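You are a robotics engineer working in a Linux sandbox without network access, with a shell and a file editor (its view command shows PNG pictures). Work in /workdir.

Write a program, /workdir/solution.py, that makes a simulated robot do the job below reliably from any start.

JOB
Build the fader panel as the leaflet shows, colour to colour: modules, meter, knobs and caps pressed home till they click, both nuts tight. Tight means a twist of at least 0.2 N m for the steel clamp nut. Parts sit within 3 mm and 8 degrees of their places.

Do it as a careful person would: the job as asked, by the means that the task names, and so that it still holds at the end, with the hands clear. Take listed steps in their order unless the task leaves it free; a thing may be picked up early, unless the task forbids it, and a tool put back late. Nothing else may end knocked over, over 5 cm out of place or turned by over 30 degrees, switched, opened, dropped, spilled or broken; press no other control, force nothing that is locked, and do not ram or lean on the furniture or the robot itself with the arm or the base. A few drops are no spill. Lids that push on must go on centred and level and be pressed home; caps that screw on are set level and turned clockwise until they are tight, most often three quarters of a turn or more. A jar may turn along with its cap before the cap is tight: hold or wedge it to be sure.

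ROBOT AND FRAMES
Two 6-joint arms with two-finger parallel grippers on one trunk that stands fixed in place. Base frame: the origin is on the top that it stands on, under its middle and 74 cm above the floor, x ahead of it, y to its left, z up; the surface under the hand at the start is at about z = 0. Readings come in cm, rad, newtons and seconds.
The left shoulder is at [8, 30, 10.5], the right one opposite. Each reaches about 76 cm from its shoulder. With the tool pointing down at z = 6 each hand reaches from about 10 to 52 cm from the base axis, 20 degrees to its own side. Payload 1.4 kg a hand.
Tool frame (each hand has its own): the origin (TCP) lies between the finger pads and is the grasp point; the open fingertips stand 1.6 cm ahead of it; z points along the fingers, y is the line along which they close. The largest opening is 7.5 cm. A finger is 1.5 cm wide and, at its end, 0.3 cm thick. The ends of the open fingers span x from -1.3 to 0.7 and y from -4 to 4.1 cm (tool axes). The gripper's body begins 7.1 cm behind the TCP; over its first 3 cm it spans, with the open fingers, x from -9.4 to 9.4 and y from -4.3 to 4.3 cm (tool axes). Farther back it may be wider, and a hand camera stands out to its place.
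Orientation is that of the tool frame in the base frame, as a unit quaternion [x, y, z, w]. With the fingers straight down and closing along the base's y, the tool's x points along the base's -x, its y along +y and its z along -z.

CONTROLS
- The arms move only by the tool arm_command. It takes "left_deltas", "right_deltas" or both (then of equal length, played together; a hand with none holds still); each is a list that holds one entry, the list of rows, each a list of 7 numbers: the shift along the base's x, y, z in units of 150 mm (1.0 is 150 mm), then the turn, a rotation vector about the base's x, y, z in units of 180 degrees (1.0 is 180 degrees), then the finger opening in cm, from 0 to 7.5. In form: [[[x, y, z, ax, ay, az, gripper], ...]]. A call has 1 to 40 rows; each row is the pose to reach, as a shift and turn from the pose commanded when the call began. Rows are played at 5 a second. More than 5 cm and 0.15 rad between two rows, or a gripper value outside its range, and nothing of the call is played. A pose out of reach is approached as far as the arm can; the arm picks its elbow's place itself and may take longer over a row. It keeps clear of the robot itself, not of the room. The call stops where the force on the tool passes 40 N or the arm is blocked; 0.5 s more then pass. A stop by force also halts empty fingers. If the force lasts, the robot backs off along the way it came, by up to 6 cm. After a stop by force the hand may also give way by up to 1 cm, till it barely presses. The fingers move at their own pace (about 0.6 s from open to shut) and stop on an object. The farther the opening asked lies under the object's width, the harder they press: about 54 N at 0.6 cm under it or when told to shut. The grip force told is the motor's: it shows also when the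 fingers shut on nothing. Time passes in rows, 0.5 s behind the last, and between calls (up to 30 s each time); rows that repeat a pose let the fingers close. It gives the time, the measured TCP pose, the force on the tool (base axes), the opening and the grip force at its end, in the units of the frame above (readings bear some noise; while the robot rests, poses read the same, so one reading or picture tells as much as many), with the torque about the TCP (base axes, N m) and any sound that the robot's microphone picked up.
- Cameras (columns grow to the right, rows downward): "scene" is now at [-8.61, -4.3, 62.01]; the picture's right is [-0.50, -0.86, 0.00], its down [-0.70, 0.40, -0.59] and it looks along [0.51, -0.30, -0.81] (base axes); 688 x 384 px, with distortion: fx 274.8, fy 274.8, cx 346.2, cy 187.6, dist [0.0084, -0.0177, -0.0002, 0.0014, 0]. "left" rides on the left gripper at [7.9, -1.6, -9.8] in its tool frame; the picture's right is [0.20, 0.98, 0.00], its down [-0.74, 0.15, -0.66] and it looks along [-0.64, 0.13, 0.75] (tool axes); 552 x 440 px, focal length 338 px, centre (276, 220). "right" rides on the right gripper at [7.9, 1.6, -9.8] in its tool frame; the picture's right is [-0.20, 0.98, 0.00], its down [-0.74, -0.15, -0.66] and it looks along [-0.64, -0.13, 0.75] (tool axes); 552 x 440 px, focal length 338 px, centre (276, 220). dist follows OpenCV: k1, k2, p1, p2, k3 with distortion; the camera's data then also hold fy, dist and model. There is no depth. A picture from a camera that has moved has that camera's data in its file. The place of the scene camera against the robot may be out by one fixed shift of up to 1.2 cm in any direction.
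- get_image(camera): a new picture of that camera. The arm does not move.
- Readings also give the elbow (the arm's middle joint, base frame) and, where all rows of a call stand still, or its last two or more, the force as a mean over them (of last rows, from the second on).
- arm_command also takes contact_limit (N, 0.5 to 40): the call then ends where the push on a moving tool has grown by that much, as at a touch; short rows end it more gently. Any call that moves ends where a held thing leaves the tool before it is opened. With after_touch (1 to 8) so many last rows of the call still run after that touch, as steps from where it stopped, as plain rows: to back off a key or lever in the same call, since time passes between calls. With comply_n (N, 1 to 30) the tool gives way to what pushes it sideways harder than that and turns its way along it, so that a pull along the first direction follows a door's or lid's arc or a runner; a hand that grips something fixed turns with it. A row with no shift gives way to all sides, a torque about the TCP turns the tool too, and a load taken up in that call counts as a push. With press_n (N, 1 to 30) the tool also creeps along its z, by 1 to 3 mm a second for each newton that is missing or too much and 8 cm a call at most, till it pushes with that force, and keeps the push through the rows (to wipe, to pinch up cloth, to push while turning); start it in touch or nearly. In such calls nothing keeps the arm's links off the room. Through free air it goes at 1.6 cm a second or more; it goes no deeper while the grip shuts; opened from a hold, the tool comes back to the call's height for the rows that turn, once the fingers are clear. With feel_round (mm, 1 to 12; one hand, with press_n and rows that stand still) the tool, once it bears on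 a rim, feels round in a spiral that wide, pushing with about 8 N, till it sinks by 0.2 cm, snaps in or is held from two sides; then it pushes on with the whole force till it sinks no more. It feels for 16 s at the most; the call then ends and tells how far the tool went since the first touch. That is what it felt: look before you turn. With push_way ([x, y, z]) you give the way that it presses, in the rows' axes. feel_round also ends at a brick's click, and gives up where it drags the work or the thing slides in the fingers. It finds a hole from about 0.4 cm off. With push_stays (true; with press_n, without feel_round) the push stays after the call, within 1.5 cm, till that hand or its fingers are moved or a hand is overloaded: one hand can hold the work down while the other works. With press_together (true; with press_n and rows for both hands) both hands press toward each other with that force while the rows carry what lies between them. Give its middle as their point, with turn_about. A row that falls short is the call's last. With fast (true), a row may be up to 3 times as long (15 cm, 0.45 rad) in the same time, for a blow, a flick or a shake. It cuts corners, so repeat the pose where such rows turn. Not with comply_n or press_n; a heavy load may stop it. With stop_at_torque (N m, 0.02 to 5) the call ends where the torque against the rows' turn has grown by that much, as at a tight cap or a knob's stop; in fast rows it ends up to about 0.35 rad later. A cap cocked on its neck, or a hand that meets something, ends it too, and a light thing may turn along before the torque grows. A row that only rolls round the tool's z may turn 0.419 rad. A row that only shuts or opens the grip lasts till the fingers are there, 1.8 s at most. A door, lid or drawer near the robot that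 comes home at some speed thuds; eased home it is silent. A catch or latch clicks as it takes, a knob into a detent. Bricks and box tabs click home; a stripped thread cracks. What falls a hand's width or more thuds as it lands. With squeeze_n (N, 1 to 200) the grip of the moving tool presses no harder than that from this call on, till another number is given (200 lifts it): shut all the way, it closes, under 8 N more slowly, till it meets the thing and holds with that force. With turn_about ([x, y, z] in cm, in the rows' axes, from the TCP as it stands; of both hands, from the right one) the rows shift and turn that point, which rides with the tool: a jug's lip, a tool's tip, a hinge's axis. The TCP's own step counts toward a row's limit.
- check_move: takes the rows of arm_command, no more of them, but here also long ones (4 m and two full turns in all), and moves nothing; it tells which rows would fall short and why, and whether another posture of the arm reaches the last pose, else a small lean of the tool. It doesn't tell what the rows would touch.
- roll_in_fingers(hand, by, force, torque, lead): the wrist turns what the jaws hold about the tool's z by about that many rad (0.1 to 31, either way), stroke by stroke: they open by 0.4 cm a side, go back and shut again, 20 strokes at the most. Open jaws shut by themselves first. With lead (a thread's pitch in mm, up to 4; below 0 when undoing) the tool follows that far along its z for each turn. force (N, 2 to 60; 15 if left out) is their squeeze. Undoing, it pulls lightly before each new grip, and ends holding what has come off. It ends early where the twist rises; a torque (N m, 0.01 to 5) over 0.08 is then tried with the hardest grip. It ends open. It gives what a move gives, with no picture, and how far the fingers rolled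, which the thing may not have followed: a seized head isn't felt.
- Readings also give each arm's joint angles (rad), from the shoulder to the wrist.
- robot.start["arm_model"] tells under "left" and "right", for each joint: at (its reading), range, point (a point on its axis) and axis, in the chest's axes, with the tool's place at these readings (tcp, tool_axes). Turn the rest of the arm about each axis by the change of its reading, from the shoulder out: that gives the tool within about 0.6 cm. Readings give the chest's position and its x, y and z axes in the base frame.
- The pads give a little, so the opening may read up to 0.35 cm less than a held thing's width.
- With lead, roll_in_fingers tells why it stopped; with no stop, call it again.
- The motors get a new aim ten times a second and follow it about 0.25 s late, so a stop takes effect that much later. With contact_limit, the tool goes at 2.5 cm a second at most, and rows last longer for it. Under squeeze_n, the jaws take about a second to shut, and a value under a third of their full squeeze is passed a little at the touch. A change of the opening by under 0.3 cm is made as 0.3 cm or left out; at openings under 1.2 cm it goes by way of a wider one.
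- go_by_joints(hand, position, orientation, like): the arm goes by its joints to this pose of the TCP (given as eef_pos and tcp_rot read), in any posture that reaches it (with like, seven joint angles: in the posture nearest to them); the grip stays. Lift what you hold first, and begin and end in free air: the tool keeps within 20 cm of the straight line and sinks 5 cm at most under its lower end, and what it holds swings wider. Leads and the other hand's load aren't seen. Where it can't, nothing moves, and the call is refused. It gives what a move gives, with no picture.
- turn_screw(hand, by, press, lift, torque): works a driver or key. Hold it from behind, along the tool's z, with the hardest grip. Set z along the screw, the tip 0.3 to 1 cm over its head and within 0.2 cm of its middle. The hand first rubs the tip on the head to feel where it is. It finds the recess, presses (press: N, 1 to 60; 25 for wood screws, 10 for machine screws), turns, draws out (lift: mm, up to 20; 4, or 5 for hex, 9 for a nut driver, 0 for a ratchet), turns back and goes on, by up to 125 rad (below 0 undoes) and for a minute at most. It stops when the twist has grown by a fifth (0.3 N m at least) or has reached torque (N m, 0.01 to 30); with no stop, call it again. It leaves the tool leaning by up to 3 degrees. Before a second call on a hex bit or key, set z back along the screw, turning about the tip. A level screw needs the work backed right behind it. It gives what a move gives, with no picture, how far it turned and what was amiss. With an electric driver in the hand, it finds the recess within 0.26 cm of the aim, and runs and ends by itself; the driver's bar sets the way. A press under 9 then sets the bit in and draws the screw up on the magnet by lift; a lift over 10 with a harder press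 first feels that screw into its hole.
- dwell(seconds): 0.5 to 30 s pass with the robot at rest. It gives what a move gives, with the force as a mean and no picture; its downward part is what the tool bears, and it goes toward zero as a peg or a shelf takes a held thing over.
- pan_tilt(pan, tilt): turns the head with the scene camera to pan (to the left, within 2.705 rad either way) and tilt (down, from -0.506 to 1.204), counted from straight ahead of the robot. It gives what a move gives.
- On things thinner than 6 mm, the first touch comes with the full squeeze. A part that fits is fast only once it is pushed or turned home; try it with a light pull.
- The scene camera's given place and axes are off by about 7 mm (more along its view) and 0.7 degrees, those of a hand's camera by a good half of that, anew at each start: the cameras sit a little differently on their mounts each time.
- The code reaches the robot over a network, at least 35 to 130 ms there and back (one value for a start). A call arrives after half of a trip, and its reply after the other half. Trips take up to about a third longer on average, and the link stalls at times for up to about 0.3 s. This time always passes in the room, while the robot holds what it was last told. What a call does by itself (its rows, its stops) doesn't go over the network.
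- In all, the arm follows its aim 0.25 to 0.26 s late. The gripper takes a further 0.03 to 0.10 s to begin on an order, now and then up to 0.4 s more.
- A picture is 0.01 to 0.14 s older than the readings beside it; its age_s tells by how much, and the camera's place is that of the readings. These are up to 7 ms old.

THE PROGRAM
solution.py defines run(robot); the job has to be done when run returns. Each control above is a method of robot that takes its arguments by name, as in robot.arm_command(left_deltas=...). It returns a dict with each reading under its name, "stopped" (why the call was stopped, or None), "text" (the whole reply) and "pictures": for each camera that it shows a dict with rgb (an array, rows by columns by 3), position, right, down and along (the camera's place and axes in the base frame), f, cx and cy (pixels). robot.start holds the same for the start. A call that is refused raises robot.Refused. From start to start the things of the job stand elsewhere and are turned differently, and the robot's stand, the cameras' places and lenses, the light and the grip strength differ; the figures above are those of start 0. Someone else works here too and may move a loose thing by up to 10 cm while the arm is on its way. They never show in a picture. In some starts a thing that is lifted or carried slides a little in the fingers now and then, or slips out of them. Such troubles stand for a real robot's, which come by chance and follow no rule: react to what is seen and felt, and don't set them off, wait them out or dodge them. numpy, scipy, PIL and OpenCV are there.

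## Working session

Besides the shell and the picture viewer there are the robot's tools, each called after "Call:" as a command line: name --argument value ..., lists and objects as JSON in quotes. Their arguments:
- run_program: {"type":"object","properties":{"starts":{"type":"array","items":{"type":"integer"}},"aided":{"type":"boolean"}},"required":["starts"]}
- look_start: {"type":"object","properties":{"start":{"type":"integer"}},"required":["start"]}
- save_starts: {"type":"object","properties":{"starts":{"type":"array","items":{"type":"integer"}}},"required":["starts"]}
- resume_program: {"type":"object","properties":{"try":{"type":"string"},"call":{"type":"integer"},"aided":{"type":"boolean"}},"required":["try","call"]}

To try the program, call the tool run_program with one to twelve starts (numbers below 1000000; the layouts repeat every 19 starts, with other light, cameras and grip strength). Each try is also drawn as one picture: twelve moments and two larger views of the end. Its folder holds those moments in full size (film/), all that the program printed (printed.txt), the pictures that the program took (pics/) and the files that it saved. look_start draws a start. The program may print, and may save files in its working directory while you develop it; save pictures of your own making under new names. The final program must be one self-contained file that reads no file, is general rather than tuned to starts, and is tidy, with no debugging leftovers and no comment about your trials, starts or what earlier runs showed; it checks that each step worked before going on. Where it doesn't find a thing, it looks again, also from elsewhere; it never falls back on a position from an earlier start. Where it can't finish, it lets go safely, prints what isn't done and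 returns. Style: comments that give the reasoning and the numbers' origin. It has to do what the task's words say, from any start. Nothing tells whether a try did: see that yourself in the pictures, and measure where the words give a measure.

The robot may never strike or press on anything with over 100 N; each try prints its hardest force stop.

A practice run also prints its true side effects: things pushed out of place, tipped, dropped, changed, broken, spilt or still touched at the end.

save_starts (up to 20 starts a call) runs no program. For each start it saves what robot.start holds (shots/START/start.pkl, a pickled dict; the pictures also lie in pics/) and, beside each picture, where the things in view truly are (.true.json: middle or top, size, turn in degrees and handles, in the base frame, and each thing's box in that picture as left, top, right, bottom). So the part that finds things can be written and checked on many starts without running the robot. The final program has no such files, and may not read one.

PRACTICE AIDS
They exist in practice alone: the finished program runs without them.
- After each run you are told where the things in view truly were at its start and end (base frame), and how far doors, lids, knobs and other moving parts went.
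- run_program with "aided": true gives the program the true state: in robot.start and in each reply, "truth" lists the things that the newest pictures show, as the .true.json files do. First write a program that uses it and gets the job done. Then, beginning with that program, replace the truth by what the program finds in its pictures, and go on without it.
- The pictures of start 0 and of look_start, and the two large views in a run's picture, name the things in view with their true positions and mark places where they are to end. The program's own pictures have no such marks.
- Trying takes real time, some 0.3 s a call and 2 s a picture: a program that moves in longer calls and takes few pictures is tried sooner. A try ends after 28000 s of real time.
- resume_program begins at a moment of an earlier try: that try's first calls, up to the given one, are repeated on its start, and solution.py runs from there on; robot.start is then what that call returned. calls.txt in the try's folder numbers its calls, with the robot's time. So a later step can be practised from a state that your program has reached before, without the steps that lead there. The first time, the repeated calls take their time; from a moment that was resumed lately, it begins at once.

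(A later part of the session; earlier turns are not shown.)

```bash
cd /workdir; cat src/HEAD.txt src/a_geometry.py src/b_vision.py; cat dev/build.py
```

```text
"""Builds the fader panel: four modules, the meter, the clamp bar with its two nuts, knobs and caps.

The arms' readings are off by up to a centimetre and the parts fit to half a millimetre, so
the work goes by the hand cameras. Edge models of the console and the parts are fitted to
their pictures. Sightings of the console calibrate each arm; over the console, one picture
shows both the held part and its place, which takes the arm's errors out of the aim.

Each part is looked at from close by, taken, aimed, dipped to see whether it enters, pressed
until it clicks, and looked at once more after the fingers have left. A part that lies on its
side or beyond the right arm's reach is first laid down better.
"""
import contextlib
import functools
import itertools
import time  # DEV

import cv2
import numpy as np
from scipy.spatial import ConvexHull
from scipy.spatial.transform import Rotation

# ---------------------------------------------------------------------------
# Poses are 4 x 4 matrices; lengths are in cm, angles in rad.
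# ---------------------------------------------------------------------------

DEG = np.pi / 180
EX, EY, EZ = np.eye(3)


def unit(v):
    v = np.asarray(v, float)
    return v / np.maximum(np.linalg.norm(v, axis=-1, keepdims=True), 1e-12)


def rotation(vector):
    """The matrix of a rotation vector, or of each of many."""
    vector = np.asarray(vector, float)
    return cv2.Rodrigues(vector.reshape(3, 1))[0] if vector.ndim == 1 else Rotation.from_rotvec(vector).as_matrix()


def rotation_vector(R):
    return Rotation.from_matrix(R).as_rotvec()


def pose(position=(0, 0, 0), R=np.eye(3)):
    """One pose, or an array of them."""
    T = np.zeros(np.broadcast_shapes(np.shape(position)[:-1], R.shape[:-2]) + (4, 4))
    T[..., :3, :3], T[..., :3, 3], T[..., 3, 3] = R, position, 1
    return T


def flat_pose(x, y, z, yaw=0.0):
    return pose((x, y, z), rotation(yaw * EZ))


def turn(vector):
    return pose(R=rotation(vector))


def inverse(T):
    return pose(-T[:3, :3].T @ T[:3, 3], T[:3, :3].T)


def apply(T, points):
    return np.asarray(points, float) @ T[:3, :3].T + T[:3, 3]


def shifted(T, by):
    """T moved by a vector of the outer frame."""
    return pose(by) @ T


def small_pose(six):
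    """The pose of a shift and a rotation vector."""
    return pose(six[:3], rotation(six[3:]))


def six_of(T):
    return np.r_[T[:3, 3], rotation_vector(T[:3, :3])]


def gap(A, B):
    """Shift and turn, in the outer frame's axes, that bring pose A to pose B."""
    return np.r_[B[:3, 3] - A[:3, 3], rotation_vector(B[:3, :3] @ A[:3, :3].T)]


def nudged(T, six):
    """The converse of gap()."""
    return pose(T[:3, 3] + six[:3], rotation(six[3:]) @ T[:3, :3])


def yaw_of(T):
    return np.arctan2(T[1, 0] - T[0, 1], T[0, 0] + T[1, 1])


def wrap(angle):
    return (angle + np.pi) % (2 * np.pi) - np.pi


def angle_between(a, b):
    return np.arccos(np.clip(unit(a) @ unit(b), -1, 1))


def adjoint(T):
    """Carries small motions (shift, turn) from the axes of T into the outer frame."""
    A = np.zeros((6, 6))
    A[:3, :3] = A[3:, 3:] = T[:3, :3]
    A[:3, 3:] = np.cross(T[:3, 3], T[:3, :3].T).T
    return A


def spread(frame, shift, twist):
    """Covariance of a pose that is uncertain along and about the axes of frame."""
    S = adjoint(frame) * np.r_[np.broadcast_to(shift, 3), np.broadcast_to(twist, 3)]
    return S @ S.T


def carried(T, covariance):
    return adjoint(T) @ covariance @ adjoint(T).T
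from a_geometry import *

# ---------------------------------------------------------------------------
# Edge models, and fitting them to a picture.
# ---------------------------------------------------------------------------

# Across an edge, towards a face of such a colour, this mix of R, G and B grows.
# The mix for blue is nought for the duller blue of the mat.
KEYS = {None: (0, 0, 0), "light": (1, 1, 1), "dark": (-1, -1, -1),
        "red": (1, -0.6, -0.4), "yellow": (0.6, 0.4, -1), "green": (-0.6, 1, -0.4),
        "blue": (-0.2, -1, 0.9)}


class Solid:
    """A convex body, which hides what is behind it and is in the fingers' way."""

    def __init__(self, corners, planes=None):
        self.corners = np.asarray(corners, float)
        if planes is None:
            planes = np.unique(ConvexHull(self.corners).equations.round(5), axis=0)
        self.planes = planes

    def moved(self, T):
        return Solid(apply(T, self.corners), self.planes @ inverse(T))

    def clearance(self, points):
        """A lower bound of the points' distance from the body; below 0 inside it."""
        return (points @ self.planes[:, :3].T + self.planes[:, 3]).max(axis=-1)


def box_solid(low, high):
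    planes = np.c_[np.r_[np.eye(3), -np.eye(3)], np.r_[-np.asarray(high, float), low]]
    return Solid(list(itertools.product(*zip(low, high))), planes)


class Shape:
    """Points along the edges of a rigid thing, its solids, and its paint: (corners, colour).

    Each point has its edge's direction, the normals of the two faces that meet
    there, a radius (a rounded edge is seen that far out from the point), the way
    into the first face, and colour keys for when the edge is an outline or a crease.
    With a side, it counts only for a camera on that side of it.
    """

    FIELDS = ("point", "along", "face1", "face2", "inward", "radius", "outline_key",
              "crease_key", "weight", "side")
    VECTORS = ("along", "face1", "face2", "inward", "side")

    def __init__(self, step=0.4):
        self.step = step
        self.solids, self.paint = [], []
        for name in self.FIELDS:
            setattr(self, name, np.zeros(0 if name in ("radius", "weight") else (0, 3)))

    def add(self, point, along, face1, face2, inward, radius=0.0, outline=None, crease=None,
            weight=1.0, side=0.0):
        n = len(point)
        # The points of one edge share their errors, so a long edge counts less per point.
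        values = (point, along, face1, face2, inward, radius, KEYS[outline], KEYS[crease],
                  weight / np.sqrt(n), side)
        for name, value in zip(self.FIELDS, values):
            old = getattr(self, name)
            setattr(self, name, np.concatenate([old, np.broadcast_to(value, (n,) + old.shape[1:])]))

    def line(self, a, b, face1, face2, inward=None, **style):
        a, b = np.asarray(a, float), np.asarray(b, float)
        n = max(2, int(np.linalg.norm(b - a) / self.step + 0.437))
        share = (np.arange(n) + 1.0) / (n + 1)
        inward = -np.asarray(face2, float) if inward is None else inward
        self.add(a + share[:, None] * (b - a), unit(b - a), face1, face2, inward, **style)

    def rectangle(self, x0, x1, y0, y1, z):
        """The sides of a level rectangle, each with its outward normal."""
        return [((x0, y0, z), (x0, y1, z), -EX), ((x1, y0, z), (x1, y1, z), EX),
                ((x0, y0, z), (x1, y0, z), -EY), ((x0, y1, z), (x1, y1, z), EY)]

    def box(self, x0, x1, y0, y1, z0, z1, colour=None, crease=None, round_by=0.0, edges="tsb",
            weight=1.0):
        """A block; edges tells which count: top, sides (the upright ones), bottom."""
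        self.solids.append(box_solid((x0, y0, z0), (x1, y1, z1)))
        self.paint.append((self.solids[-1].corners, colour))
        r = round_by
        x0, x1, y0, y1 = x0 + r, x1 - r, y0 + r, y1 - r
        style = dict(radius=r, outline=colour, weight=weight)
        for letter, z, up in (("t", z1 - r, EZ), ("b", z0 + r, -EZ)):
            if letter in edges:
                for a, b, out in self.rectangle(x0, x1, y0, y1, z):
                    self.line(a, b, up, out, crease=crease if letter == "t" else None, **style)
        if "s" in edges:
            for (x, nx), (y, ny) in itertools.product(((x0, -EX), (x1, EX)), ((y0, -EY), (y1, EY))):
                self.line((x, y, z0 + r), (x, y, z1 - r), nx, ny, **style)

    def patch(self, x0, x1, y0, y1, z, colour, up=EZ, weight=1.0):
        """A rectangle printed on a level face."""
        self.paint.append((np.array(list(itertools.product((x0, x1), (y0, y1), (z,)))), colour))
        for a, b, out in self.rectangle(x0, x1, y0, y1, z):
            self.line(a, b, up, up, inward=-out, crease=colour, weight=weight)

    def pocket(self, x0, x1, y0, y1, z):
        """The rim of a recess, whose walls are darker than the face round it."""
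        for a, b, out in self.rectangle(x0, x1, y0, y1, z):
            self.line(a, b, EZ, -out, outline="light", crease="light")

    def round_points(self, x, y, z, radius):
        n = max(12, 4 * int(2 * np.pi * radius / self.step / 4 + 0.437))
        angle = np.arange(n) * 2 * np.pi / n
        out = np.c_[np.cos(angle), np.sin(angle), np.zeros(n)]
        return (x, y, z) + radius * out, np.cross(EZ, out), out

    def ring(self, x, y, z, radius, up=EZ, weight=1.0, **style):
        """The rim of a round end."""
        point, along, out = self.round_points(x, y, z, radius)
        self.add(point, along, up, out, -out, weight=2 * weight, **style)

    def disc(self, x, y, z, radius, colour, up=EZ, weight=1.0):
        """A round mark or hole on a level face."""
        point, along, out = self.round_points(x, y, z, radius)
        self.add(point, along, up, up, -out, crease=colour, weight=2 * weight)

    def shaft(self, x, y, z0, z1, radius, colour=None, weight=1.0):
        """The side of a cylinder, which is seen as two outlines."""
        for side in (1, -1):
            self.line((x, y, z0), (x, y, z1), np.zeros(3), np.zeros(3), radius=side * radius,
                      outline=colour, weight=weight)
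        angle = np.arange(12) * np.pi / 6
        self.solids.append(Solid([(x + radius * np.cos(a), y + radius * np.sin(a), z)
                                  for a in angle for z in (z0, z1)]))
        self.paint.append((self.solids[-1].corners, colour))

    def moved(self, T):
        out = Shape(self.step)
        for name in self.FIELDS:
            value = getattr(self, name)
            setattr(out, name, value @ T[:3, :3].T if name in self.VECTORS else value)
        out.point = apply(T, self.point)
        out.solids = [solid.moved(T) for solid in self.solids]
        out.paint = [(apply(T, corners), colour) for corners, colour in self.paint]
        return out

    @classmethod
    def joined(cls, shapes):
        out = cls()
        for name in cls.FIELDS:
            setattr(out, name, np.concatenate([getattr(s, name) for s in shapes]))
        out.solids = [solid for s in shapes for solid in s.solids]
        out.paint = [coat for s in shapes for coat in s.paint]
        return out


def hidden(points, solids, grow):
    """Which points (camera frame) lie behind one of the solids, each grown by grow."""
    if not solids or not len(points):
        return np.zeros(len(points), bool)
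    planes = np.concatenate([s.planes for s in solids]).astype(np.float32)
    first = np.cumsum([0] + [len(s.planes) for s in solids[:-1]])
    rate = planes[:, :3] @ points.T.astype(np.float32)
    rate[np.abs(rate) < 1e-6] = 1e-6
    share = (grow - planes[:, 3:]) / rate
    enter = np.maximum.reduceat(np.where(rate < 0, share, 0), first)
    leave = np.minimum.reduceat(np.where(rate > 0, share, 1), first)
    return (enter < leave).any(axis=0)


class Picture:
    """An image with its lens. blockers are solids in the camera's frame, such as the fingers."""

    def __init__(self, data, name="scene"):
        self.name, self.rgb = name, np.asarray(data["rgb"], np.uint8)
        self.height, self.width = self.rgb.shape[:2]
        self.focal = np.array([data["f"], data.get("fy", data["f"])], float)
        self.centre = np.array([data["cx"], data["cy"]]) - 0.5
        self.dist = np.asarray(data["dist"], float) if "dist" in data else None
        axes = np.c_[data["right"], data["down"], data["along"]]
        self.given = pose(data["position"], Rotation.from_matrix(axes).as_matrix())
        self.camera = self.given
        self.blockers = []
        grey = self.soft.mean(axis=2)
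        self.grain = max(0.15, 1.5 * float(np.median(np.abs(np.diff(grey, axis=1)))))

    @property
    @functools.lru_cache(maxsize=3)
    def soft(self):
        return cv2.GaussianBlur(self.rgb.astype(np.float32), (0, 0), 0.7)

    @property
    @functools.lru_cache(maxsize=1)
    def edge_field(self):
        """Strength and direction of the edges, as the cosine and sine of twice their normal's angle."""
        dx, dy = (cv2.Sobel(self.soft, cv2.CV_32F, *order, scale=0.25) for order in ((1, 0), (0, 1)))
        xx, xy, yy = (dx * dx).sum(2), (dx * dy).sum(2), (dy * dy).sum(2)
        clear = 4 * (2.5 * self.grain + 0.025 * self.soft.mean(axis=2)) ** 2
        return cv2.GaussianBlur(np.dstack([xx - yy, 2 * xy]) / (xx + yy + clear)[..., None], (0, 0), 1.3)

    def project(self, points):
        xy = points[..., :2] / np.maximum(points[..., 2:], 0.5)
        if self.dist is not None:
            k1, k2, p1, p2, k3 = self.dist
            x, y = xy[..., 0], xy[..., 1]
            r2 = np.minimum(x * x + y * y, 3.0)
            bulge = 1 + r2 * (k1 + r2 * (k2 + r2 * k3))
            xy = np.stack([x * bulge + 2 * p1 * x * y + p2 * (r2 + 2 * x * x),
                           y * bulge + p1 * (r2 + 2 * y * y) + 2 * p2 * x * y], axis=-1)
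        return xy * self.focal + self.centre

    def pixel(self, points):
        """Where points of the base frame appear."""
        return self.project(apply(inverse(self.camera), points))

    def on_level(self, pixel, z):
        """The points at height z (base frame) that pixels show."""
        xy = (np.asarray(pixel, float) - self.centre) / self.focal
        if self.dist is not None:
            xy = cv2.undistortPoints(xy.reshape(-1, 1, 2), np.eye(3), self.dist).reshape(xy.shape)
        ray = xy @ self.camera[:3, :2].T + self.camera[:3, 2]
        return self.camera[:3, 3] + ray * (np.asarray(z)[..., None] - self.camera[2, 3]) / np.minimum(ray[..., 2:], -1e-3)

    def inside(self, uv, border=3):
        return ((uv >= border) & (uv <= (self.width - 1 - border, self.height - 1 - border))).all(-1)

    def shows(self, points, solids=(), grow=0.1):
        """Which points (base frame) are in view, hidden neither by blockers nor by these solids."""
        back = inverse(self.camera)
        local = apply(back, points)
        seen = (local[:, 2] > 2) & self.inside(self.project(local))
        seen[seen] = ~hidden(local[seen], self.blockers + [s.moved(back) for s in solids], grow)
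        return seen

    def sample(self, uv, image=None):
        """Colours, or the values of another image, at an array (n, m, 2) of places."""
        image = self.soft if image is None else image
        return cv2.remap(image, uv.astype(np.float32), None, cv2.INTER_LINEAR,
                         borderMode=cv2.BORDER_REPLICATE)


class Edges:
    """The edge points of a shape that a picture shows when the shape is at T (camera frame)."""

    def __init__(self, picture, shape, T, blockers=(), anywhere=False):
        R = T[:3, :3].T
        point, along = apply(T, shape.point), shape.along @ R
        face1, face2, inward = shape.face1 @ R, shape.face2 @ R, shape.inward @ R
        sight = unit(point)
        seen1, seen2 = -(face1 * sight).sum(1), -(face2 * sight).sum(1)
        across = unit(np.cross(along, sight))
        curved = ~shape.face1.any(axis=1)
        outline = curved | (seen1 * seen2 < 0)
        away = np.where(curved, np.sign(shape.radius), np.sign(((face1 + face2) * across).sum(1)))
        point = point + across * (away * np.abs(shape.radius) * outline)[:, None]
        inward = np.where(outline[:, None], -across * away[:, None], inward)
        # A face seen edge-on brings two edges too close together to tell apart.
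        keep = curved | (np.maximum(seen1, seen2) > 0.15)
        keep &= outline | ((shape.radius == 0) & (np.minimum(seen1, seen2) > 0.12))
        keep &= (point[:, 2] > 2) & (np.abs((along * sight).sum(1)) < 0.97)
        keep &= (shape.side @ R * sight).sum(1) <= 0
        if not anywhere:
            keep &= picture.inside(picture.project(point))
        index = np.flatnonzero(keep)
        near = point[index] - 0.05 * sight[index]
        covered = hidden(near, [s.moved(T) for s in shape.solids], -0.02)
        covered |= hidden(near - 0.25 * sight[index], list(blockers), 0.08)
        covered |= hidden(point[index], picture.blockers, 0.09)
        self.index = index = index[~covered]
        self.point, self.weight, self.outline = point[index], shape.weight[index], outline[index]
        self.uv = picture.project(self.point)
        self.tangent = unit(picture.project(self.point + 0.01 * along[index]) - self.uv)
        normal = self.tangent[:, ::-1] * (1, -1)
        into = picture.project(self.point + 0.01 * inward[index]) - self.uv
        self.normal = normal * np.where((normal * into).sum(1) < 0, -1, 1)[:, None]
        self.key = unit(np.where(self.outline[:, None], shape.outline_key[index],
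                                 shape.crease_key[index]))
        # How far each point moves across its edge, in pixels, for a small motion of the shape.
        depth = self.point[:, 2:]
        scaled = self.normal * picture.focal
        pull = np.c_[scaled, -(scaled * self.point[:, :2] / depth).sum(1)] / depth
        self.motion = np.c_[pull, np.cross(self.point, pull)]

    def __len__(self):
        return len(self.index)

    def profiles(self, picture, reach):
        """Edge strength (0 to 1) and raw contrast at half-pixel steps across each edge."""
        steps = np.arange(-2 * reach - 1, 2 * reach + 2) * 0.5
        places = self.uv[:, None] + steps[None, :, None] * self.normal[:, None]
        colour = sum(picture.sample(places + k * self.tangent[:, None]) for k in (-1.5, 0, 1.5)) / 3
        change = colour[:, 2:] - colour[:, :-2]
        contrast = np.linalg.norm(change, axis=2)
        keyed = np.einsum("nsc,nc->ns", change, self.key)
        contrast[(keyed < 0.1 * contrast) & self.key.any(axis=1)[:, None]] = 0
        contrast[~picture.inside(places[:, 1:-1], 1)] = 0
        # What counts as a clear edge scales with the grain and with the brightness there.
        clear = 2.5 * picture.grain + 0.025 * colour[:, 1:-1].mean(axis=2)
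        return steps[1:-1], contrast ** 2 / (contrast ** 2 + 2 * clear ** 2), contrast

    def match(self, picture, doubt):
        """Offset of the likeliest edge from each point, and its strength."""
        doubt = np.broadcast_to(doubt, len(self))
        steps, strength, contrast = self.profiles(picture, int(min(12, 2 + 2.5 * doubt.max())))
        peak = np.zeros_like(contrast, bool)
        peak[:, 1:-1] = (contrast[:, 1:-1] > contrast[:, :-2]) & (contrast[:, 1:-1] >= contrast[:, 2:])
        merit = peak * strength * contrast ** 0.5 * np.exp(-0.5 * (steps / doubt[:, None]) ** 2)
        best = np.clip(merit.argmax(axis=1), 1, len(steps) - 2)
        row = np.arange(len(self))
        a, b, c = (contrast[row, best + k] for k in (-1, 0, 1))
        offset = steps[best] + np.clip(0.25 * (c - a) / np.maximum(2 * b - a - c, 1e-6), -0.25, 0.25)
        return offset, strength[row, best] * peak[row, best]


def root(covariance):
    values, vectors = np.linalg.eigh(covariance)
    return vectors * np.sqrt(np.maximum(values, 1e-14))


class Fit:
    """A shape's pose T in the camera's frame, from its edges and a prior (T0, covariance).

    support is the share of the visible edge points that found an edge where the fit
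    puts them, count their number; information tells what the picture alone fixes.
    """

    NOISE = 0.35  # px: error of one whole edge

    def __init__(self, picture, shape, T0, covariance, blockers=(), start=None, search=True):
        self.T, self.covariance = T0 if start is None else start, covariance
        self.support, self.count, self.information = 0.0, 0, np.zeros((6, 6))
        S = root(covariance)
        z = np.zeros(6) if start is None else np.linalg.solve(S, six_of(start @ inverse(T0)))
        doubts = (1.5, 1.0, 0.8, 0.8) if search else (2.5, 1.5, 1.0, 0.8, 0.8)
        for round_ in range(2 * search + len(doubts)):
            edges = Edges(picture, shape, self.T, blockers)
            if len(edges) < 6:
                return
            J = edges.motion @ S
            if round_ < 2 * search:
                step = self.search(picture, edges, J, z, 1.0 if round_ == 0 else 0.4)
            else:
                doubt = doubts[round_ - 2 * search]
                offset, strength = edges.match(picture, doubt)
                step = np.zeros(6)
                for _ in range(4):
                    miss = (offset - J @ step) / (0.7 * doubt)
                    w = edges.weight * strength / (1 + miss ** 2) ** 2 / self.NOISE ** 2
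                    H = J.T @ (w[:, None] * J) + np.eye(6)
                    step = np.linalg.solve(H, J.T @ (w * offset) - z)
            z = z + step
            self.T = small_pose(S @ step) @ self.T
        self.covariance = S @ np.linalg.solve(H, S.T)
        self.information = edges.motion.T @ (w[:, None] * edges.motion)
        self.strain = float(np.linalg.norm(z))
        self.edges, self.found = edges, strength * (np.abs(offset - J @ step) < 1.0)
        self.count = len(edges)
        self.support = float(np.average(self.found, weights=edges.weight))

    @staticmethod
    def search(picture, edges, J, z, width):
        """The step that puts most points on edges: a random search that narrows down."""
        pick = np.unique(np.linspace(0, len(edges) - 1, 400).astype(int))
        size = width * np.linalg.norm(J, axis=1)
        reach = int(np.clip(3 * np.percentile(size, 80) + 2, 3, 45))
        strength = edges.profiles(picture, reach)[1][pick]
        J, weight, row = J[pick], edges.weight[pick] * len(edges) / len(pick), np.arange(len(pick))
        random = np.random.default_rng(0)
        best, steps = np.zeros((1, 6)), random.normal(size=(1500, 6)) * width
        # Directions in which the points move much are narrowed first.
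        gain, axes = np.linalg.eigh(J.T @ J / len(J))
        for blur in np.geomspace(max(0.8, reach / 7), 0.6, 5):
            table = cv2.GaussianBlur(strength, (2 * int(5 * blur) + 1, 1), 2 * blur, sigmaY=0.1,
                                     borderType=cv2.BORDER_CONSTANT) * np.sqrt(max(1, blur))
            steps = np.r_[best, steps]
            at = np.clip(np.rint(2 * (steps @ J.T + reach)).astype(int), 0, 4 * reach)
            score = table[row, at] @ weight - 0.25 * ((steps + z) ** 2).sum(1)
            best = steps[np.argsort(-score)[:12]]
            jitter = np.minimum(0.5 * width, 0.6 * blur / np.sqrt(gain + 1e-9))
            steps = np.repeat(best, 50, axis=0) + (random.normal(size=(600, 6)) * jitter) @ axes.T
        return best[0]


def best_fit(picture, shape, T0, covariance, blockers=(), tries=6, enough=0.7):
    """Fit() from several starts, for a prior so wide that it may lock on the wrong edges."""
    random, S = np.random.default_rng(1), root(covariance)
    best = Fit(picture, shape, T0, covariance, blockers)
    for _ in range(tries - 1):
        if best.support >= enough:
            break
        fit = Fit(picture, shape, T0, covariance, blockers, start=small_pose(S @ random.normal(size=6)) @ T0)
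        best = max(best, fit, key=lambda f: f.support * min(f.count, 60))
    return best
"""Concatenates src/*.py into one file: build.py [out]"""
import glob,re,sys,ast
head=open('/workdir/src/HEAD.txt').read()
parts=[]
for f in sorted(glob.glob('/workdir/src/?_*.py')):
    lines=[l for l in open(f).read().split('\n') if not l.rstrip().endswith('# DEV') and not re.match(r'from ._\w+ import \*',l)]
    parts.append('\n'.join(lines).strip('\n'))
text=head+'\n'+'\n\n\n'.join(parts)+'\n'
text=text.replace('            self.survey()\n        for step','        self.survey()\n        for step')
ast.parse(text)
assert 'say(' not in text and 'DEV' not in text and 'snapshot' not in text
open(sys.argv[1] if len(sys.argv)>1 else '/workdir/built.py','w').write(text); print(len(text.split('\n')),'lines')
```

```bash
cd /workdir && cat src/d_arm.py
```

```text
from c_models import *
from base import say  # DEV

# ---------------------------------------------------------------------------
# An arm: where it truly is, and how to get it to a pose in spite of friction.
# ---------------------------------------------------------------------------

OPEN = 7.5
TIP = 1.48  # the fingertips' place along the tool's z, from touching the console


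class Chain:
    """The arm's joints, from robot.start["arm_model"]."""

    MOVING = [0, 1, 3, 4, 5, 6]  # the third of the seven readings is a dummy

    def __init__(self, start, hand):
        model = start["arm_model"][hand]
        chest = pose(start["chest position"], np.array(start["chest axes"]).T)
        self.at, self.range = (np.array(model[k])[self.MOVING] for k in ("at", "range"))
        self.points = apply(chest, np.array(model["point"])[self.MOVING])
        self.axes = unit(np.array(model["axis"])[self.MOVING] @ chest[:3, :3].T)
        axes = Rotation.from_matrix(np.array(model["tool_axes"]).T).as_matrix()
        self.tool = chest @ pose(model["tcp"], axes)
        # With these readings the upper arm stands upright and the rest points along +x.
        self.square = np.array([0, 0, np.pi / 2, 0, np.pi / 2, 0])
        tool, axes, points = self.frames(self.square)
        self.sign = np.sign([axes[0, 2], axes[1, 1], axes[2, 1], axes[3, 1], axes[4, 2], axes[5, 0]])
        self.foot = points[0]
        wrist = np.array([points[4, 0], points[0, 1], points[5, 2]])
        self.wrist_in_tool = apply(inverse(tool), wrist)
        self.tool_axes = tool[:3, :3]
        # The arm's plane as complex numbers: outward + 1j * upward.
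        plane = [complex(p[0] - self.foot[0], p[2]) for p in (*points[1:4], wrist)]
        self.shoulder, self.links = plane[0], np.diff(plane)

    def frames(self, q):
        """The tool's pose, and each joint's axis and a point on it; q may be an array of readings."""
        R, t = np.eye(3), np.zeros(3)
        axes, points = np.empty((2, 6, *np.shape(q)[:-1], 3))
        for j, angle in enumerate((np.asarray(q) - self.at).T):
            axes[j], points[j] = R @ self.axes[j], R @ self.points[j] + t
            R = R @ rotation(np.multiply.outer(angle, self.axes[j]))
            t = points[j] - R @ self.points[j]
        return pose(t, R) @ self.tool, axes, points

    def forward(self, q):
        return self.frames(q)[0]

    def jacobian(self, q, point=None):
        """Shift of a point (the TCP if none is given) and turn, per rad of each joint."""
        T, axes, points = self.frames(q)
        return np.r_[np.cross(axes, (T[:3, 3] if point is None else point) - points).T, axes.T]

    def solve(self, T):
        """Joint angles (elbow up) for a tool pose or an array of them; NaN where the arm is too short."""
        x, y, z = np.moveaxis(T[..., :3, :3] @ self.wrist_in_tool + T[..., :3, 3] - self.foot * (1, 1, 0), -1, 0)
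        heading = np.arctan2(y, x)
        R = np.moveaxis(T[..., :3, :3] @ self.tool_axes.T, (-2, -1), (0, 1))
        out = np.cos(heading) * R[0] + np.sin(heading) * R[1]
        across = np.cos(heading) * R[1] - np.sin(heading) * R[0]
        pitch = np.arctan2(-R[2, 0], out[0])
        swing = np.arcsin(np.clip(across[0], -1, 1))
        roll = np.arctan2(-across[2], across[1])
        upper, fore, hand = self.links
        span = np.hypot(x, y) + 1j * z - self.shoulder - hand * np.exp(-1j * pitch)
        bend = (abs(span) ** 2 - abs(upper) ** 2 - abs(fore) ** 2) / (2 * abs(upper) * abs(fore))
        elbow = np.arccos(np.clip(bend, -1, 1)) + np.angle(fore / upper)
        lift = np.angle((upper + fore * np.exp(-1j * elbow)) / span)
        angles = np.stack([heading, lift, elbow, wrap(pitch - lift - elbow), swing, roll], axis=-1)
        return np.where(np.abs(bend)[..., None] < 1, self.square + self.sign * angles, np.nan)

    def leeway(self, q):
        """How near (rad) the joints come to their ends; below 0 where they can't get there."""
        return np.nan_to_num(np.minimum(q - self.range[:, 0], self.range[:, 1] - q).min(axis=-1), nan=-1)

    def overbend(self, q):
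        """How far (rad) the wrist may fall short of these readings. With the elbow nearly straight,
        a centimetre of error in the arm's place brings it to its stop up to 0.2 rad early."""
        return np.maximum(q[..., 3] - self.range[3, 1] + 0.3 * np.maximum(1.25 - q[..., 2], 0), 0)

    def within(self, q, margin):
        return np.clip(q, self.range[:, 0] + margin, self.range[:, 1] - margin)

    def weight_torque(self, q):
        """Rough torque (N m) of the arm's own weight on each joint; it only scales the sag."""
        T, axes, p = self.frames(q)
        centres = np.array([(p[1] + p[2]) / 2, (p[2] + p[3]) / 2, p[3], p[4], apply(T, -11 * EZ)])
        weights = np.triu(np.tile([13.7, 9.8, 4.4, 3.9, 8.8], (6, 1)), -1)
        levers = weights @ centres - weights.sum(1)[:, None] * p
        return (axes[:, 1] * levers[:, 0] - axes[:, 0] * levers[:, 1]) / 100


class Calibration:
    """What lies between the joint readings and the true poses of tool and camera.

    A state is (readings, the side of its backlash that each joint is on).
    """

    ZERO, FOOT, SAG, LASH, MOUNT = (slice(k, k + 6) for k in range(0, 30, 6))
    # Usual values and their spread. The task gives 2 to 6 degrees for the tool and about
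    # 4 mm for the camera; sag (rad per N m) and backlash are from pictures of the console.
    USUAL = np.r_[np.zeros(12), np.array([0, 0, 0, 0.4, 0.7, 0]) * DEG,
                  np.array([0.15, 0.04, 0.02, 0.05, 0.08, 0.09]) * DEG, np.zeros(6)]
    SPREAD = np.r_[np.array([1.5, 1.5, 1.5, 2.5, 2.5, 2.5]) * DEG, 1.3, 1.3, 0.6, np.array([0.25, 0.25, 0.8]) * DEG,
                   np.array([0.001, 0.05, 0.08, 0.3, 0.3, 0.1]) * DEG, np.full(6, 0.05 * DEG),
                   np.full(3, 0.3), np.full(3, 0.3 * DEG)]
    # The right camera in its tool frame; the left one is its mirror image.
    RIGHT_MOUNT = small_pose(np.array([7.87, 1.623, -9.853, -0.5154, -0.6319, 1.6895]))

    def __init__(self, chain, hand):
        self.chain = chain
        self.design = self.RIGHT_MOUNT
        if hand == "left":
            self.design = np.diag([1, -1, 1, 1]) @ self.design @ np.diag([-1, 1, 1, 1])
        self.value, self.covariance = self.USUAL.copy(), np.diag(self.SPREAD ** 2)
        self.sightings = []
        self.drift = np.eye(4)  # what the last picture showed beyond the model; it holds only near there

    @property
    def mount(self):
        return self.design @ small_pose(self.value[self.MOUNT])

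    def slack(self, q, side):
        """True joint angles less their readings."""
        v = self.value
        return v[self.ZERO] + v[self.SAG] * self.chain.weight_torque(q) - v[self.LASH] * side

    @property
    def base(self):
        return self.drift @ small_pose(self.value[self.FOOT])

    def tool(self, q, side=0.0):
        return self.base @ self.chain.forward(q + self.slack(q, side))

    def rough_readings(self, poses):
        """The joint readings for many poses at once, the sag left out."""
        return self.chain.solve(inverse(self.base) @ poses) - self.value[self.ZERO]

    def readings(self, T):
        """The joint readings with which the tool truly is at T, or None."""
        q = self.rough_readings(T)
        return None if np.isnan(q[0]) else q - self.value[self.SAG] * self.chain.weight_torque(q)

    def expect(self, state, place):
        """A thing's pose in the camera, its change with each parameter, and its scatter.

        A state of None stands for a thing that is at that place in the tool's frame.
        """
        if state is None:
            J = np.c_[np.zeros((6, 24)), -np.eye(6)]
            return inverse(self.mount) @ place, J, spread(inverse(self.mount), 0.06, 0.25 * DEG)
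        q, side = state
        back = inverse(self.tool(q, side) @ self.mount)
        joints = -adjoint(back @ self.base) @ self.chain.jacobian(q + self.slack(q, side), np.zeros(3))
        J = np.c_[joints, -adjoint(back), joints * self.chain.weight_torque(q), -joints * side, -np.eye(6)]
        # The readings come in steps of 0.1 degrees.
        scatter = joints @ joints.T * (0.06 * DEG) ** 2 + spread(np.eye(4), 0.02, 0.03 * DEG)
        return back @ place, J, scatter

    def prior(self, state, place):
        T, J, scatter = self.expect(state, place)
        return T, J @ self.covariance @ J.T + scatter

    def learn(self, state, place, fit):
        """Adds a sighting of a thing whose place is known, and solves for all of them anew."""
        self.sightings.append((state, place, fit.T, np.linalg.inv(fit.information + 1e-3 * np.eye(6))))
        del self.sightings[12:-40]
        for _ in range(3 if len(self.sightings) < 8 else 1):
            H, g = np.diag(self.SPREAD ** -2), (self.USUAL - self.value) / self.SPREAD ** 2
            for state, place, seen, blur in self.sightings:
                T, J, scatter = self.expect(state, place)
                miss, W = six_of(seen @ inverse(T)), np.linalg.inv(scatter + blur)
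                if seen is not fit.T:
                    W = W / max(1.0, miss @ W @ miss / 20)
                H, g = H + J.T @ W @ J, g + J.T @ W @ miss
            self.covariance = np.linalg.inv(H)
            self.value = self.value + self.covariance @ g


class Arm:
    """Drives one arm by its joints.

    A joint follows its command (aim) only when that leads it by more than its friction
    allows, so every move is commanded that much farther. The lead that each joint needs,
    backwards and forwards, is learnt from where the moves end.
    """

    DRAG = np.array([0.007, 0.016, 0.012, 0.009, 0.012, 0.009])  # rad, from step responses
    STIFFNESS = np.array([80, 85, 75, 7, 7, 7.0])  # N m per rad, from pressing on the console
    SLIP = 0.0025  # rad: scatter of the place where a joint sticks again
    STEP = np.array([4.6, 0.14])  # a row may go 5 cm and 0.15 rad
    SUBSETS = np.array(list(itertools.product((0, 1), repeat=6)), bool)[1:]

    def __init__(self, robot, hand):
        self.robot, self.hand = robot, hand
        self.chain = Chain(robot.start, hand)
        self.model = Calibration(self.chain, hand)
        self.q, self.side = self.joints_in(robot.start), np.zeros(6)
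        self.aim, self.aim_known = self.q.copy(), False
        self.leads = np.array([-self.DRAG, self.DRAG])
        self.grip, self.parked, self.load = OPEN, False, None
        self.clicks = 0
        self.read(robot.start)

    def joints_in(self, reply):
        return np.array(reply[self.hand + "_joint angles"])[Chain.MOVING]

    @property
    def lash(self):
        return np.maximum(self.model.value[Calibration.LASH], 2e-4)

    @property
    def state(self):
        return self.q.copy(), self.side.copy()

    @property
    def here(self):
        """The joint readings that stand for the present pose, backlash taken out."""
        return self.q - self.lash * self.side

    @property
    def tool(self):
        return self.model.tool(self.q, self.side)

    def moved_to(self, q):
        self.side = np.clip(self.side + (q - self.q) / self.lash, -1, 1)
        self.q = q

    def read(self, reply):
        self.reply = reply
        self.moved_to(self.joints_in(reply))
        self.opening = reply[self.hand + "_opening"]
        self.force = np.array(reply.get(self.hand + "_mean force", reply[self.hand + "_wrist_force"]))  # DEV
        self.clicks += any(word in str(reply.get("heard")) for word in ("snap", "click"))
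        return reply

    def relax(self):
        """Takes all push off the joints. It commands them outright, while rows only tell changes."""
        aim = self.chain.within(self.q + self.leads.mean(axis=0), 0.01)
        T = self.chain.forward(aim)
        try:
            self.read(self.robot.go_by_joints(hand=self.hand, position=T[:3, 3].tolist(),
                                              orientation=Rotation.from_matrix(T[:3, :3]).as_quat().tolist(),
                                              like=np.insert(aim, 2, 0.0).tolist()))
            self.aim, self.aim_known = aim, not self.reply["stopped"]
        except self.robot.Refused:
            # So near its own body, the arm has to leave by rows from the command that it has.
            pass

    def rows(self, aims):
        origin = self.chain.forward(self.aim)
        return {self.hand + "_deltas": [[np.r_[gap(origin, self.chain.forward(aim)) / np.repeat([15, np.pi], 3),
                                               self.grip].tolist() for aim in aims]]}

    def spaced(self, last, path, rows=1.0):
        """The path with points put in between, so that no step is longer than that many rows may be."""
        steps = []
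        for q in path:
            n, size = 0, 1.0
            while size >= 1:
                n = max(n + 1, int(n * size))
                between = [last + (q - last) * k / n for k in range(n + 1)]
                poses = [self.chain.forward(point) for point in between]
                size = max((np.linalg.norm(gap(A, B).reshape(2, 3), axis=1) / (rows * self.STEP)).max()
                           for A, B in zip(poses, poses[1:]))
            steps, last = steps + between[1:], q
        return steps

    def rest(self):
        """Waits until the arm has stopped swinging, which may take more than a second."""
        for _ in range(5):
            before = self.q
            self.read(self.robot.dwell(seconds=0.5))
            say('    rest', np.rint((self.q - before) * 1000)) if np.abs(self.q - before).max() > 0.015 else 0  # DEV
            if np.abs(self.q - before).max() < 0.008:
                return

    def command(self, aims, free=True, **options):
        """Plays joint commands as rows. free tells that the tool touches nothing at the end."""
        steps, before = self.spaced(self.aim, aims, 3 if options.get("fast") else 1), self.q
        for first in range(0, len(steps), 40):
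            part = steps[first:first + 40]
            reply = self.robot.arm_command(**self.rows(part), **options)
            if not reply["stopped"]:
                for aim in part[:-1]:
                    self.moved_to(np.clip(self.q, aim - self.leads[1], aim - self.leads[0]))
            self.aim = part[-1].copy()
            self.read(reply)
            # A stop or a row that falls short sets the command back to where the arm is.
            if reply["stopped"] or "out of reach" in reply["text"] or free and np.abs(self.aim - self.q).max() > 0.09:
                self.aim, self.aim_known = self.q.copy(), False
                return reply
        if free and np.abs(self.q - before).max() > 0.1:
            self.rest()
        if free and self.aim_known:
            lead = self.aim - self.q
            for way, sign in enumerate((-1, 1)):
                # A joint that slid shows its lead; one that should have shows that it needs more.
                shown = ((np.abs(self.q - before) > 0.003) & (sign * self.side > 0.5) & (sign * lead > 0)
                         | (sign * (lead - self.leads[way]) > 0))
                change = np.clip(lead - self.leads[way], -0.008, 0.008)
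                self.leads[way] = np.clip(self.leads[way] + 0.5 * shown * change, -3 * self.DRAG, 3 * self.DRAG)
        return reply

    def leading(self, path):
        """The commands with which the joints pass along a path of readings."""
        aims, last, aim = [], self.here, self.q + self.leads.mean(axis=0)
        for q in path:
            moves = np.abs(q - last) > 0.001
            aim = np.where(moves, q + np.where(q > last, self.leads[1] + self.lash, self.leads[0] - self.lash), aim)
            last = np.where(moves, q, last)
            aims.append(aim)
        return aims

    def follow(self, path, **options):
        if not self.aim_known:
            self.relax()
        return self.command(self.leading(path), **options)

    def cruise(self, legs):
        """Follows paths one after the other. The soft arm swings about once a second,
        and rows that are averaged over that time hardly set it off."""
        rows, last = [], self.here
        for leg in filter(len, legs):
            steps = [last] * 4 + self.spaced(last, leg, 0.95) + [leg[-1]] * 4
            rows, last = rows + [np.mean(steps[k:k + 5], axis=0) for k in range(len(steps) - 4)], leg[-1]
        self.follow(rows)

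    def reaches(self, T, margin=0.05):
        """The readings for a pose, if no joint comes nearer than margin to its end."""
        q = self.model.readings(T)
        return None if q is None or self.chain.leeway(q) < margin else q

    def line(self, goal, step, origin=None):
        """The readings along the straight line to a pose; None if it leaves the arm's reach."""
        origin = self.tool if origin is None else origin
        way = gap(origin, goal)
        n = int(max(np.linalg.norm(way[:3]) / step, np.linalg.norm(way[3:]) / 0.1)) + 1
        path = [self.reaches(nudged(origin, way * k / n), 0.015) for k in range(1, n + 1)]
        return None if any(q is None for q in path) else path

    def settle(self, goal, shift=0.1, twist=1.0 * DEG, point=np.zeros(3), tries=6):
        """Small corrections until a point of the tool is near its goal; both bounds may be per axis."""
        q = self.model.readings(goal)
        bounds = np.r_[np.broadcast_to(shift, 3), np.broadcast_to(twist, 3)]
        J = self.chain.jacobian(q, apply(self.chain.forward(q), point)) / bounds[:, None]
        for _ in range(tries):
            miss = J @ (q - self.here)
            if miss @ miss < 1:
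                return
            # Each joint that is moved adds its scatter, so only those move that are worth it.
            best, step = miss @ miss, None
            for joints in self.SUBSETS:
                A = J[:, joints]
                change = np.linalg.solve(A.T @ A + np.eye(joints.sum()) / 0.05 ** 2, A.T @ miss)
                cost = ((miss - A @ change) ** 2).sum() + (A ** 2).sum() * self.SLIP ** 2
                if cost < best and np.abs(change).min() > 0.0011:
                    best, step = cost, np.eye(6)[:, joints] @ change
            if step is None:
                return
            self.follow([self.here + step])

    def lowered(self, q, point, depth):
        """Readings with a point of the tool that much lower, by the shoulder alone.

        That joint is level with the work, and while the others stick they add no scatter.
        """
        return q + np.eye(6)[1] * depth / -self.chain.jacobian(q, apply(self.chain.forward(q), point))[2, 1]

    def pushing(self, q, point, force, twist=0.0):
        """The command with which a point of the tool, which is at the readings q, pushes down (N)
        and twists clockwise (N m)."""
        J = self.chain.jacobian(q, apply(self.chain.forward(q), point))
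        torque = -force * J[2] / 100 - twist * J[5]
        drag = np.clip(torque / self.STIFFNESS, -self.DRAG, self.DRAG)
        return self.chain.within(q + self.leads.mean(axis=0) + drag + torque / self.STIFFNESS, 0.01)

    def set_grip(self, opening, **options):
        self.grip = float(np.clip(opening, 0, OPEN))
        return self.command([self.aim], free=False, **options)

    def picture(self):
        picture = Picture(self.robot.get_image(camera=self.hand)["pictures"][self.hand], self.hand)
        picture.state = self.state
        picture.camera = self.tool @ self.model.mount
        back = inverse(self.model.mount)
        picture.blockers = [solid.moved(back) for solid in gripper_solids(self.opening)]
        return picture
```

```bash
cd /workdir && cat src/e_space.py; cat dev/stress_big.py; cat dev/stub.py
```

```text
from d_arm import *

# ---------------------------------------------------------------------------
# What is in the hand's way, and ways round it.
# ---------------------------------------------------------------------------

# Bounds of x and y in the console's frame: of the table as far as the arms reach, the parts board and the console.
TABLE = (-38.5, 30, -72, 65)
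BOARD = (-11.6, 20.4, -43.2, 37.2)
CONSOLE_TOP = (-10.5, 10.5, -17.5, 11.5)
CLOTH = np.array([(12.5, -69.5), (14, -62.5), (5.3, -51), (-3, -50.5), (-8, -52.5), (-8.5, -59.5), (-3, -69)])


def inside(bounds, points):
    x, y, _ = np.moveaxis(points, -1, 0)
    return (x > bounds[0]) & (x < bounds[1]) & (y > bounds[2]) & (y < bounds[3])


def post_solid(x, y, radius, z0, z1):
    angle = np.arange(8) * np.pi / 4
    return Solid([(x + 1.04 * radius * np.cos(a), y + 1.04 * radius * np.sin(a), z) for a in angle for z in (z0, z1)])


def room_solids(console, leaflet, base=np.eye(4)):
    """Table, board, leaflet, walls and a heap of cloth as the cameras show them round the console,
    the last three with a little to spare; then the robot's own mast and feet.
    leaflet holds the y bounds of that, in the console's frame."""
    lean = 28 * np.tan(20 * DEG)
    room = [box_solid((BOARD[0], BOARD[2], -5), (BOARD[1], BOARD[3], MAT)),
            Solid([(x, y, z) for y in leaflet for x, z in ((22.0, 0), (40, 0), (22.0 + lean, 28), (40, 28))]),
            box_solid((42, -100, 0), (60, 100, 90)), box_solid((-60, 65, 0), (60, 90, 90)),
            Solid([(*(share * corner + (1 - share) * CLOTH.mean(axis=0)), z)
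                   for corner in CLOTH for share, z in ((1, 0), (1, 5), (0.75, 9))])]
    robot = [post_solid(0, 0, radius, 0, top) for radius, top in ((5.5, 6), (3.8, 11), (2.8, 70))]
    for y in (30, -30):
        robot += [box_solid((2.5, y - 10.2, 0), (9.8, y + 10.2, 0.5)), post_solid(6.2, y, 3.8, 0, 13)]
    table = box_solid((-100, -150, -9), (150, 150, 0))
    return [table] + [s.moved(console) for s in room] + [s.moved(base) for s in robot]


@functools.lru_cache(maxsize=32)
def hand_points(opening):
    """Points on the hand (tool frame), and how much room to leave round each."""
    fingers = []
    for z in (TIP, 1.0, 0.5, 0.0, -0.7, -1.4, -2.5, -3.7, -5.0, -6.5):
        far = np.interp(z, (-6.5, -5.0, -3.7, TIP), (-9.2, -8.2, -5.3, -0.54))
        thick = np.interp(z, (-5.1, -1.4, TIP), (2.4, 0.74, 0.28))
        for share in np.linspace(0, 1, min(6, int((0.73 - far) / 0.7) + 2)):
            x, out = 0.73 + share * (far - 0.73), thick + share * (0.28 - thick)
            fingers += [(x, side * (opening / 2 + y), z) for side in (1, -1) for y in (0, out)]
    # The body's size is given for its first 3 cm; the wrist behind it is off the tool's axis.
    body = [(x, y, -7.1) for x in np.linspace(-9.4, 9.4, 9) for y in np.linspace(-4.3, 4.3, 5)]
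    body += [(x, y, -11.5) for x in np.linspace(-9.4, 9.4, 5) for y in (-4.3, 0, 4.3)]
    body += [(x, y, z) for x in (-8.4, -4.4, -0.4) for y in (-4, 0, 4) for z in (-16, -21)]
    return np.array(fingers + body), np.r_[np.zeros(len(fingers)), np.full(len(body), 0.3)]


# The robot keeps a hand off its own body, going by its readings. These spheres on the right hand
# (x, y, z, radius) and the capsules in guard_room match check_move's answers to about 0.5 cm.
FINGER_SPHERES = np.array([(0.3, 0.4, 2.6, 0), (-1.6, 0.5, 0.6, 0.8), (0.4, 0.3, 0.1, 1.2), (0.1, 1.1, -3.9, 1.7),
                           (-0.1, 1.9, -6.4, 1.7), (-2.7, 0.3, -1.7, 1.6), (-4.1, 0.5, -3.6, 2.0),
                           (-3.5, 2.6, -6.9, 1.1), (-6.9, 0.5, -6.3, 3.0)])  # y counts from the pad
HAND_SPHERES = np.array([(-11.2, 6.6, -10, 1.5), (-11.2, -6.6, -10, 1.5), (-0.3, 4, -8.1, 1.2), (-0.3, -4, -8.1, 1.2),
                         (-11.1, 1.8, -11.5, 1.7), (8.2, 2.1, -8, 1.6), (10.5, 1.4, -8.9, 0.2), (8.4, 1.8, -11.1, 2.3),
                         (3.9, 0.9, -13.2, 2.9), (-6, 0.6, -10.4, 4.2)])


def guard_room(chain, q, opening):
    """How far the hand is from where that guard stops it, at these readings or at each of many."""
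    T, axes, (foot, shoulder, elbow, *_) = chain.frames(np.nan_to_num(q))
    finger = FINGER_SPHERES + (0, opening / 2, 0, 0)
    spheres = np.r_[finger, finger * (1, -1, 1, 1), HAND_SPHERES * (1, -np.sign(chain.foot[1]), 1, 1)]
    centres = np.moveaxis(spheres[:, :3] @ np.swapaxes(T[..., :3, :3], -1, -2) + T[..., None, :3, 3], -2, 0)
    foot, outward, up = foot * (1, 1, 0), unit((shoulder - foot) * (1, 1, 0)), unit(elbow - shoulder)
    other = chain.foot * (1, -1, 0)
    # (one end, the way to the other, radius): the mast and its drum; both feet; the other arm,
    # which is parked upright; this arm's shoulder and upper arm
    capsules = [(np.zeros(3), 70 * EZ, 0.3), (np.zeros(3), 4 * EZ, 4.6),
                *((at + (1.5, -8.3, z), 16.6 * EY, 1.7) for at in (foot, other) for z in (0.5, 2, 3.5, 5)),
                (other + 10.6 * EZ, 25 * EZ, 3.0),
                (foot + 10.6 * EZ - outward, 3 * outward, 4.1),
                (shoulder + 1.8 * up - 2.6 * np.cross(np.cross(EZ, outward), up), 24 * up, 4.8)]
    room = np.inf
    for end, along, radius in capsules:
        share = np.clip(((centres - end) * along).sum(-1) / (along * along).sum(-1), 0, 1)
        distance = np.linalg.norm(centres - end - share[..., None] * along, axis=-1)
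        room = np.minimum(room, (distance.T - spheres[:, 3]).min(axis=-1) - radius)
    return room


class Obstacles:
    """Solids gathered for quick tests of many points."""

    def __init__(self, solids):
        self.solids = list(solids)
        self.low = np.array([s.corners.min(axis=0) for s in self.solids])
        self.high = np.array([s.corners.max(axis=0) for s in self.solids])

    def clearance(self, points, pad=0.0, most=3.0):
        """The least distance of the points from the solids, or most if it is more than that."""
        near = ((self.low < points.max(axis=0) + most) & (self.high > points.min(axis=0) - most)).all(axis=1)
        solids = [s for s, is_near in zip(self.solids, near) if is_near]
        if not solids:
            return most
        planes = np.concatenate([s.planes for s in solids])
        first = np.cumsum([0] + [len(s.planes) for s in solids[:-1]])
        distance = np.maximum.reduceat(planes[:, :3] @ points.T + planes[:, 3:], first)
        return min(most, float((distance - pad).min()))

    def room(self, arm, q, opening, load=np.zeros((0, 3))):
        """The clearance of hand, load (points in the tool's frame), elbow and forearm at these readings."""
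        points, pad = hand_points(round(opening, 1))
        joints = apply(arm.model.base, arm.chain.frames(q)[2][2:4])
        forearm = joints[0] + np.linspace(0, 1, 4)[:, None] * (joints[1] - joints[0])
        return min(self.clearance(apply(arm.model.tool(q), np.r_[points, load]), np.r_[pad, np.zeros(len(load))]),
                   self.clearance(forearm, 4.5, 8.0), guard_room(arm.chain, q, opening))

    def admit(self, T, opening, margin):
        """Whether the hand fits in at T, also if it is off sideways by margin."""
        points, pad = hand_points(round(opening, 1))
        points = apply(T, points) + margin * np.array([EX, EY, -EX, -EY])[:, None]
        return self.clearance(points.reshape(-1, 3), np.tile(pad, 4), 0.5) > 0.1


def arm_solids(arm):
    """An arm as boxes, for the other one to keep away from and to know what it hides."""
    joints = arm.chain.frames(arm.q)[2]
    cube = np.array(list(itertools.product((-4, 4), repeat=3)))
    ends = [joints[1], joints[2], joints[3], apply(arm.tool, (-4.4, 0, -14))]
    links = [Solid(np.r_[a + cube, b + cube]) for a, b in zip(ends, ends[1:])]
    return links + [Solid(apply(arm.tool, hand_points(round(arm.opening, 1))[0])[::3])]


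def raised(arm, q, height, way=EZ):
    """Readings with the TCP moved that far up, or along another way. The fingers lean outward
    as far as is needed to keep the wrist off its end and the elbow from stretching."""
    T = shifted(arm.model.tool(q), height * way)
    outward = unit((T[:3, 3] - arm.chain.foot) * (1, 1, 0))
    poses = pose(T[:3, 3], rotation(np.outer(np.arange(0, 50, 0.5) * DEG, np.cross(outward, EZ))) @ T[:3, :3])
    readings = np.nan_to_num(arm.model.rough_readings(poses))
    good = ((readings[:, 3] < arm.chain.range[3, 1] - 0.05) & (readings[:, 2] > min(q[2] - 0.02, 0.5))
            & (arm.chain.overbend(readings) < arm.chain.overbend(q) + 0.01) & (np.abs(readings - q).max(axis=1) < 0.7))
    return arm.chain.within(arm.model.readings(poses[np.argmax(good)]), 0.04) if good.any() else q


SLANTS = EZ + rotation(np.outer(np.arange(8) * np.pi / 4, EZ))[:, 0]


def way_out(arm, q, room):
    """Readings that lead up from q in steps of 2 cm, at a slant where that gives more room."""
    path = [q]
    for _ in range(6):
        def merit(step):
            return -np.inf if step is path[-1] else min(room(step), 2.5)

        step = raised(arm, path[-1], 2)
        if merit(step) < 2.2:
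            slanted = max((raised(arm, path[-1], 2, way) for way in SLANTS), key=merit)
            step = slanted if merit(slanted) > merit(step) + 0.3 else step
        path.append(step)
    return path


def plan_way(arm, goal, opening, solids, shunned, least=0):
    """Three paths of readings that lead to the goal (readings): up, across by the joints, and down.

    The fingers end with that opening. The way across also keeps out of the shunned solids.
    Up and down are at least that many steps long. None if no free way is found.
    """
    near, everything = Obstacles(solids), Obstacles(solids + shunned)
    load = arm.load.points if arm.load else np.zeros((0, 3))

    def room(q):
        return everything.room(arm, q, max(arm.opening, opening), load)

    def free(a, b, margin):
        n = int(np.abs(b - a) @ (45, 35, 30, 22, 22, 14) / 2.5) + 1
        order = np.argsort(np.abs(np.arange(n + 1) - n / 2))
        return all(room(a + (b - a) * k / n) >= margin for k in order)

    rise = way_out(arm, arm.here, lambda q: near.room(arm, q, arm.opening, load))
    fall = way_out(arm, goal, lambda q: near.room(arm, q, arm.opening if arm.load else opening, load))
    rooms, random = [[room(q) for q in path] for path in (rise, fall)], np.random.default_rng(least)
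    for margin in (2.0, 1.0, 0.3):
        for up, down in sorted(itertools.product(range(least, 7), repeat=2), key=sum):
            if min(rooms[0][up], rooms[1][down]) < margin:
                continue
            start, end = rise[up], fall[down]
            vias = [arm.chain.within((start + end) / 2 + random.normal(size=6) * (0.3, 0.3, 0.3, 0.2, 0.2, 0.6), 0.05)
                    for _ in range(30 if min(up, down) >= 3 and abs(up - down) in (0, 3) else 0)]
            across = [end] if free(start, end, margin) else next(
                ([via, via, end] for via in vias if free(start, via, margin) and free(via, end, margin)), None)
            if across:
                return rise[1:up + 1], across, fall[:down][::-1]
    return None


DOWN = np.diag([-1.0, 1.0, -1.0])  # the tool's axes with the fingers down and the camera looking along +x


def tool_pose(position, yaw=0.0, tilt=0.0):
    """Fingers down, the camera looking towards yaw; a tilt swings the fingertips that way."""
    return pose(position, rotation(yaw * EZ) @ rotation(-tilt * EY) @ DOWN)


def turned(R, count):
    """A rotation, turned about the vertical in count equal steps."""
    return rotation(np.outer(np.arange(count) * 2 * np.pi / count, EZ)) @ R
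from stress import *
import stress
CHANCE.update(module=1,meter=1); CHANCE['clamp bar']=1
del STEPS[3:]
import os; os.environ['OPENBLAS_NUM_THREADS']='1'
import sys; sys.path[:0]=['/workdir/dev','/workdir/src']
from drive import run
```

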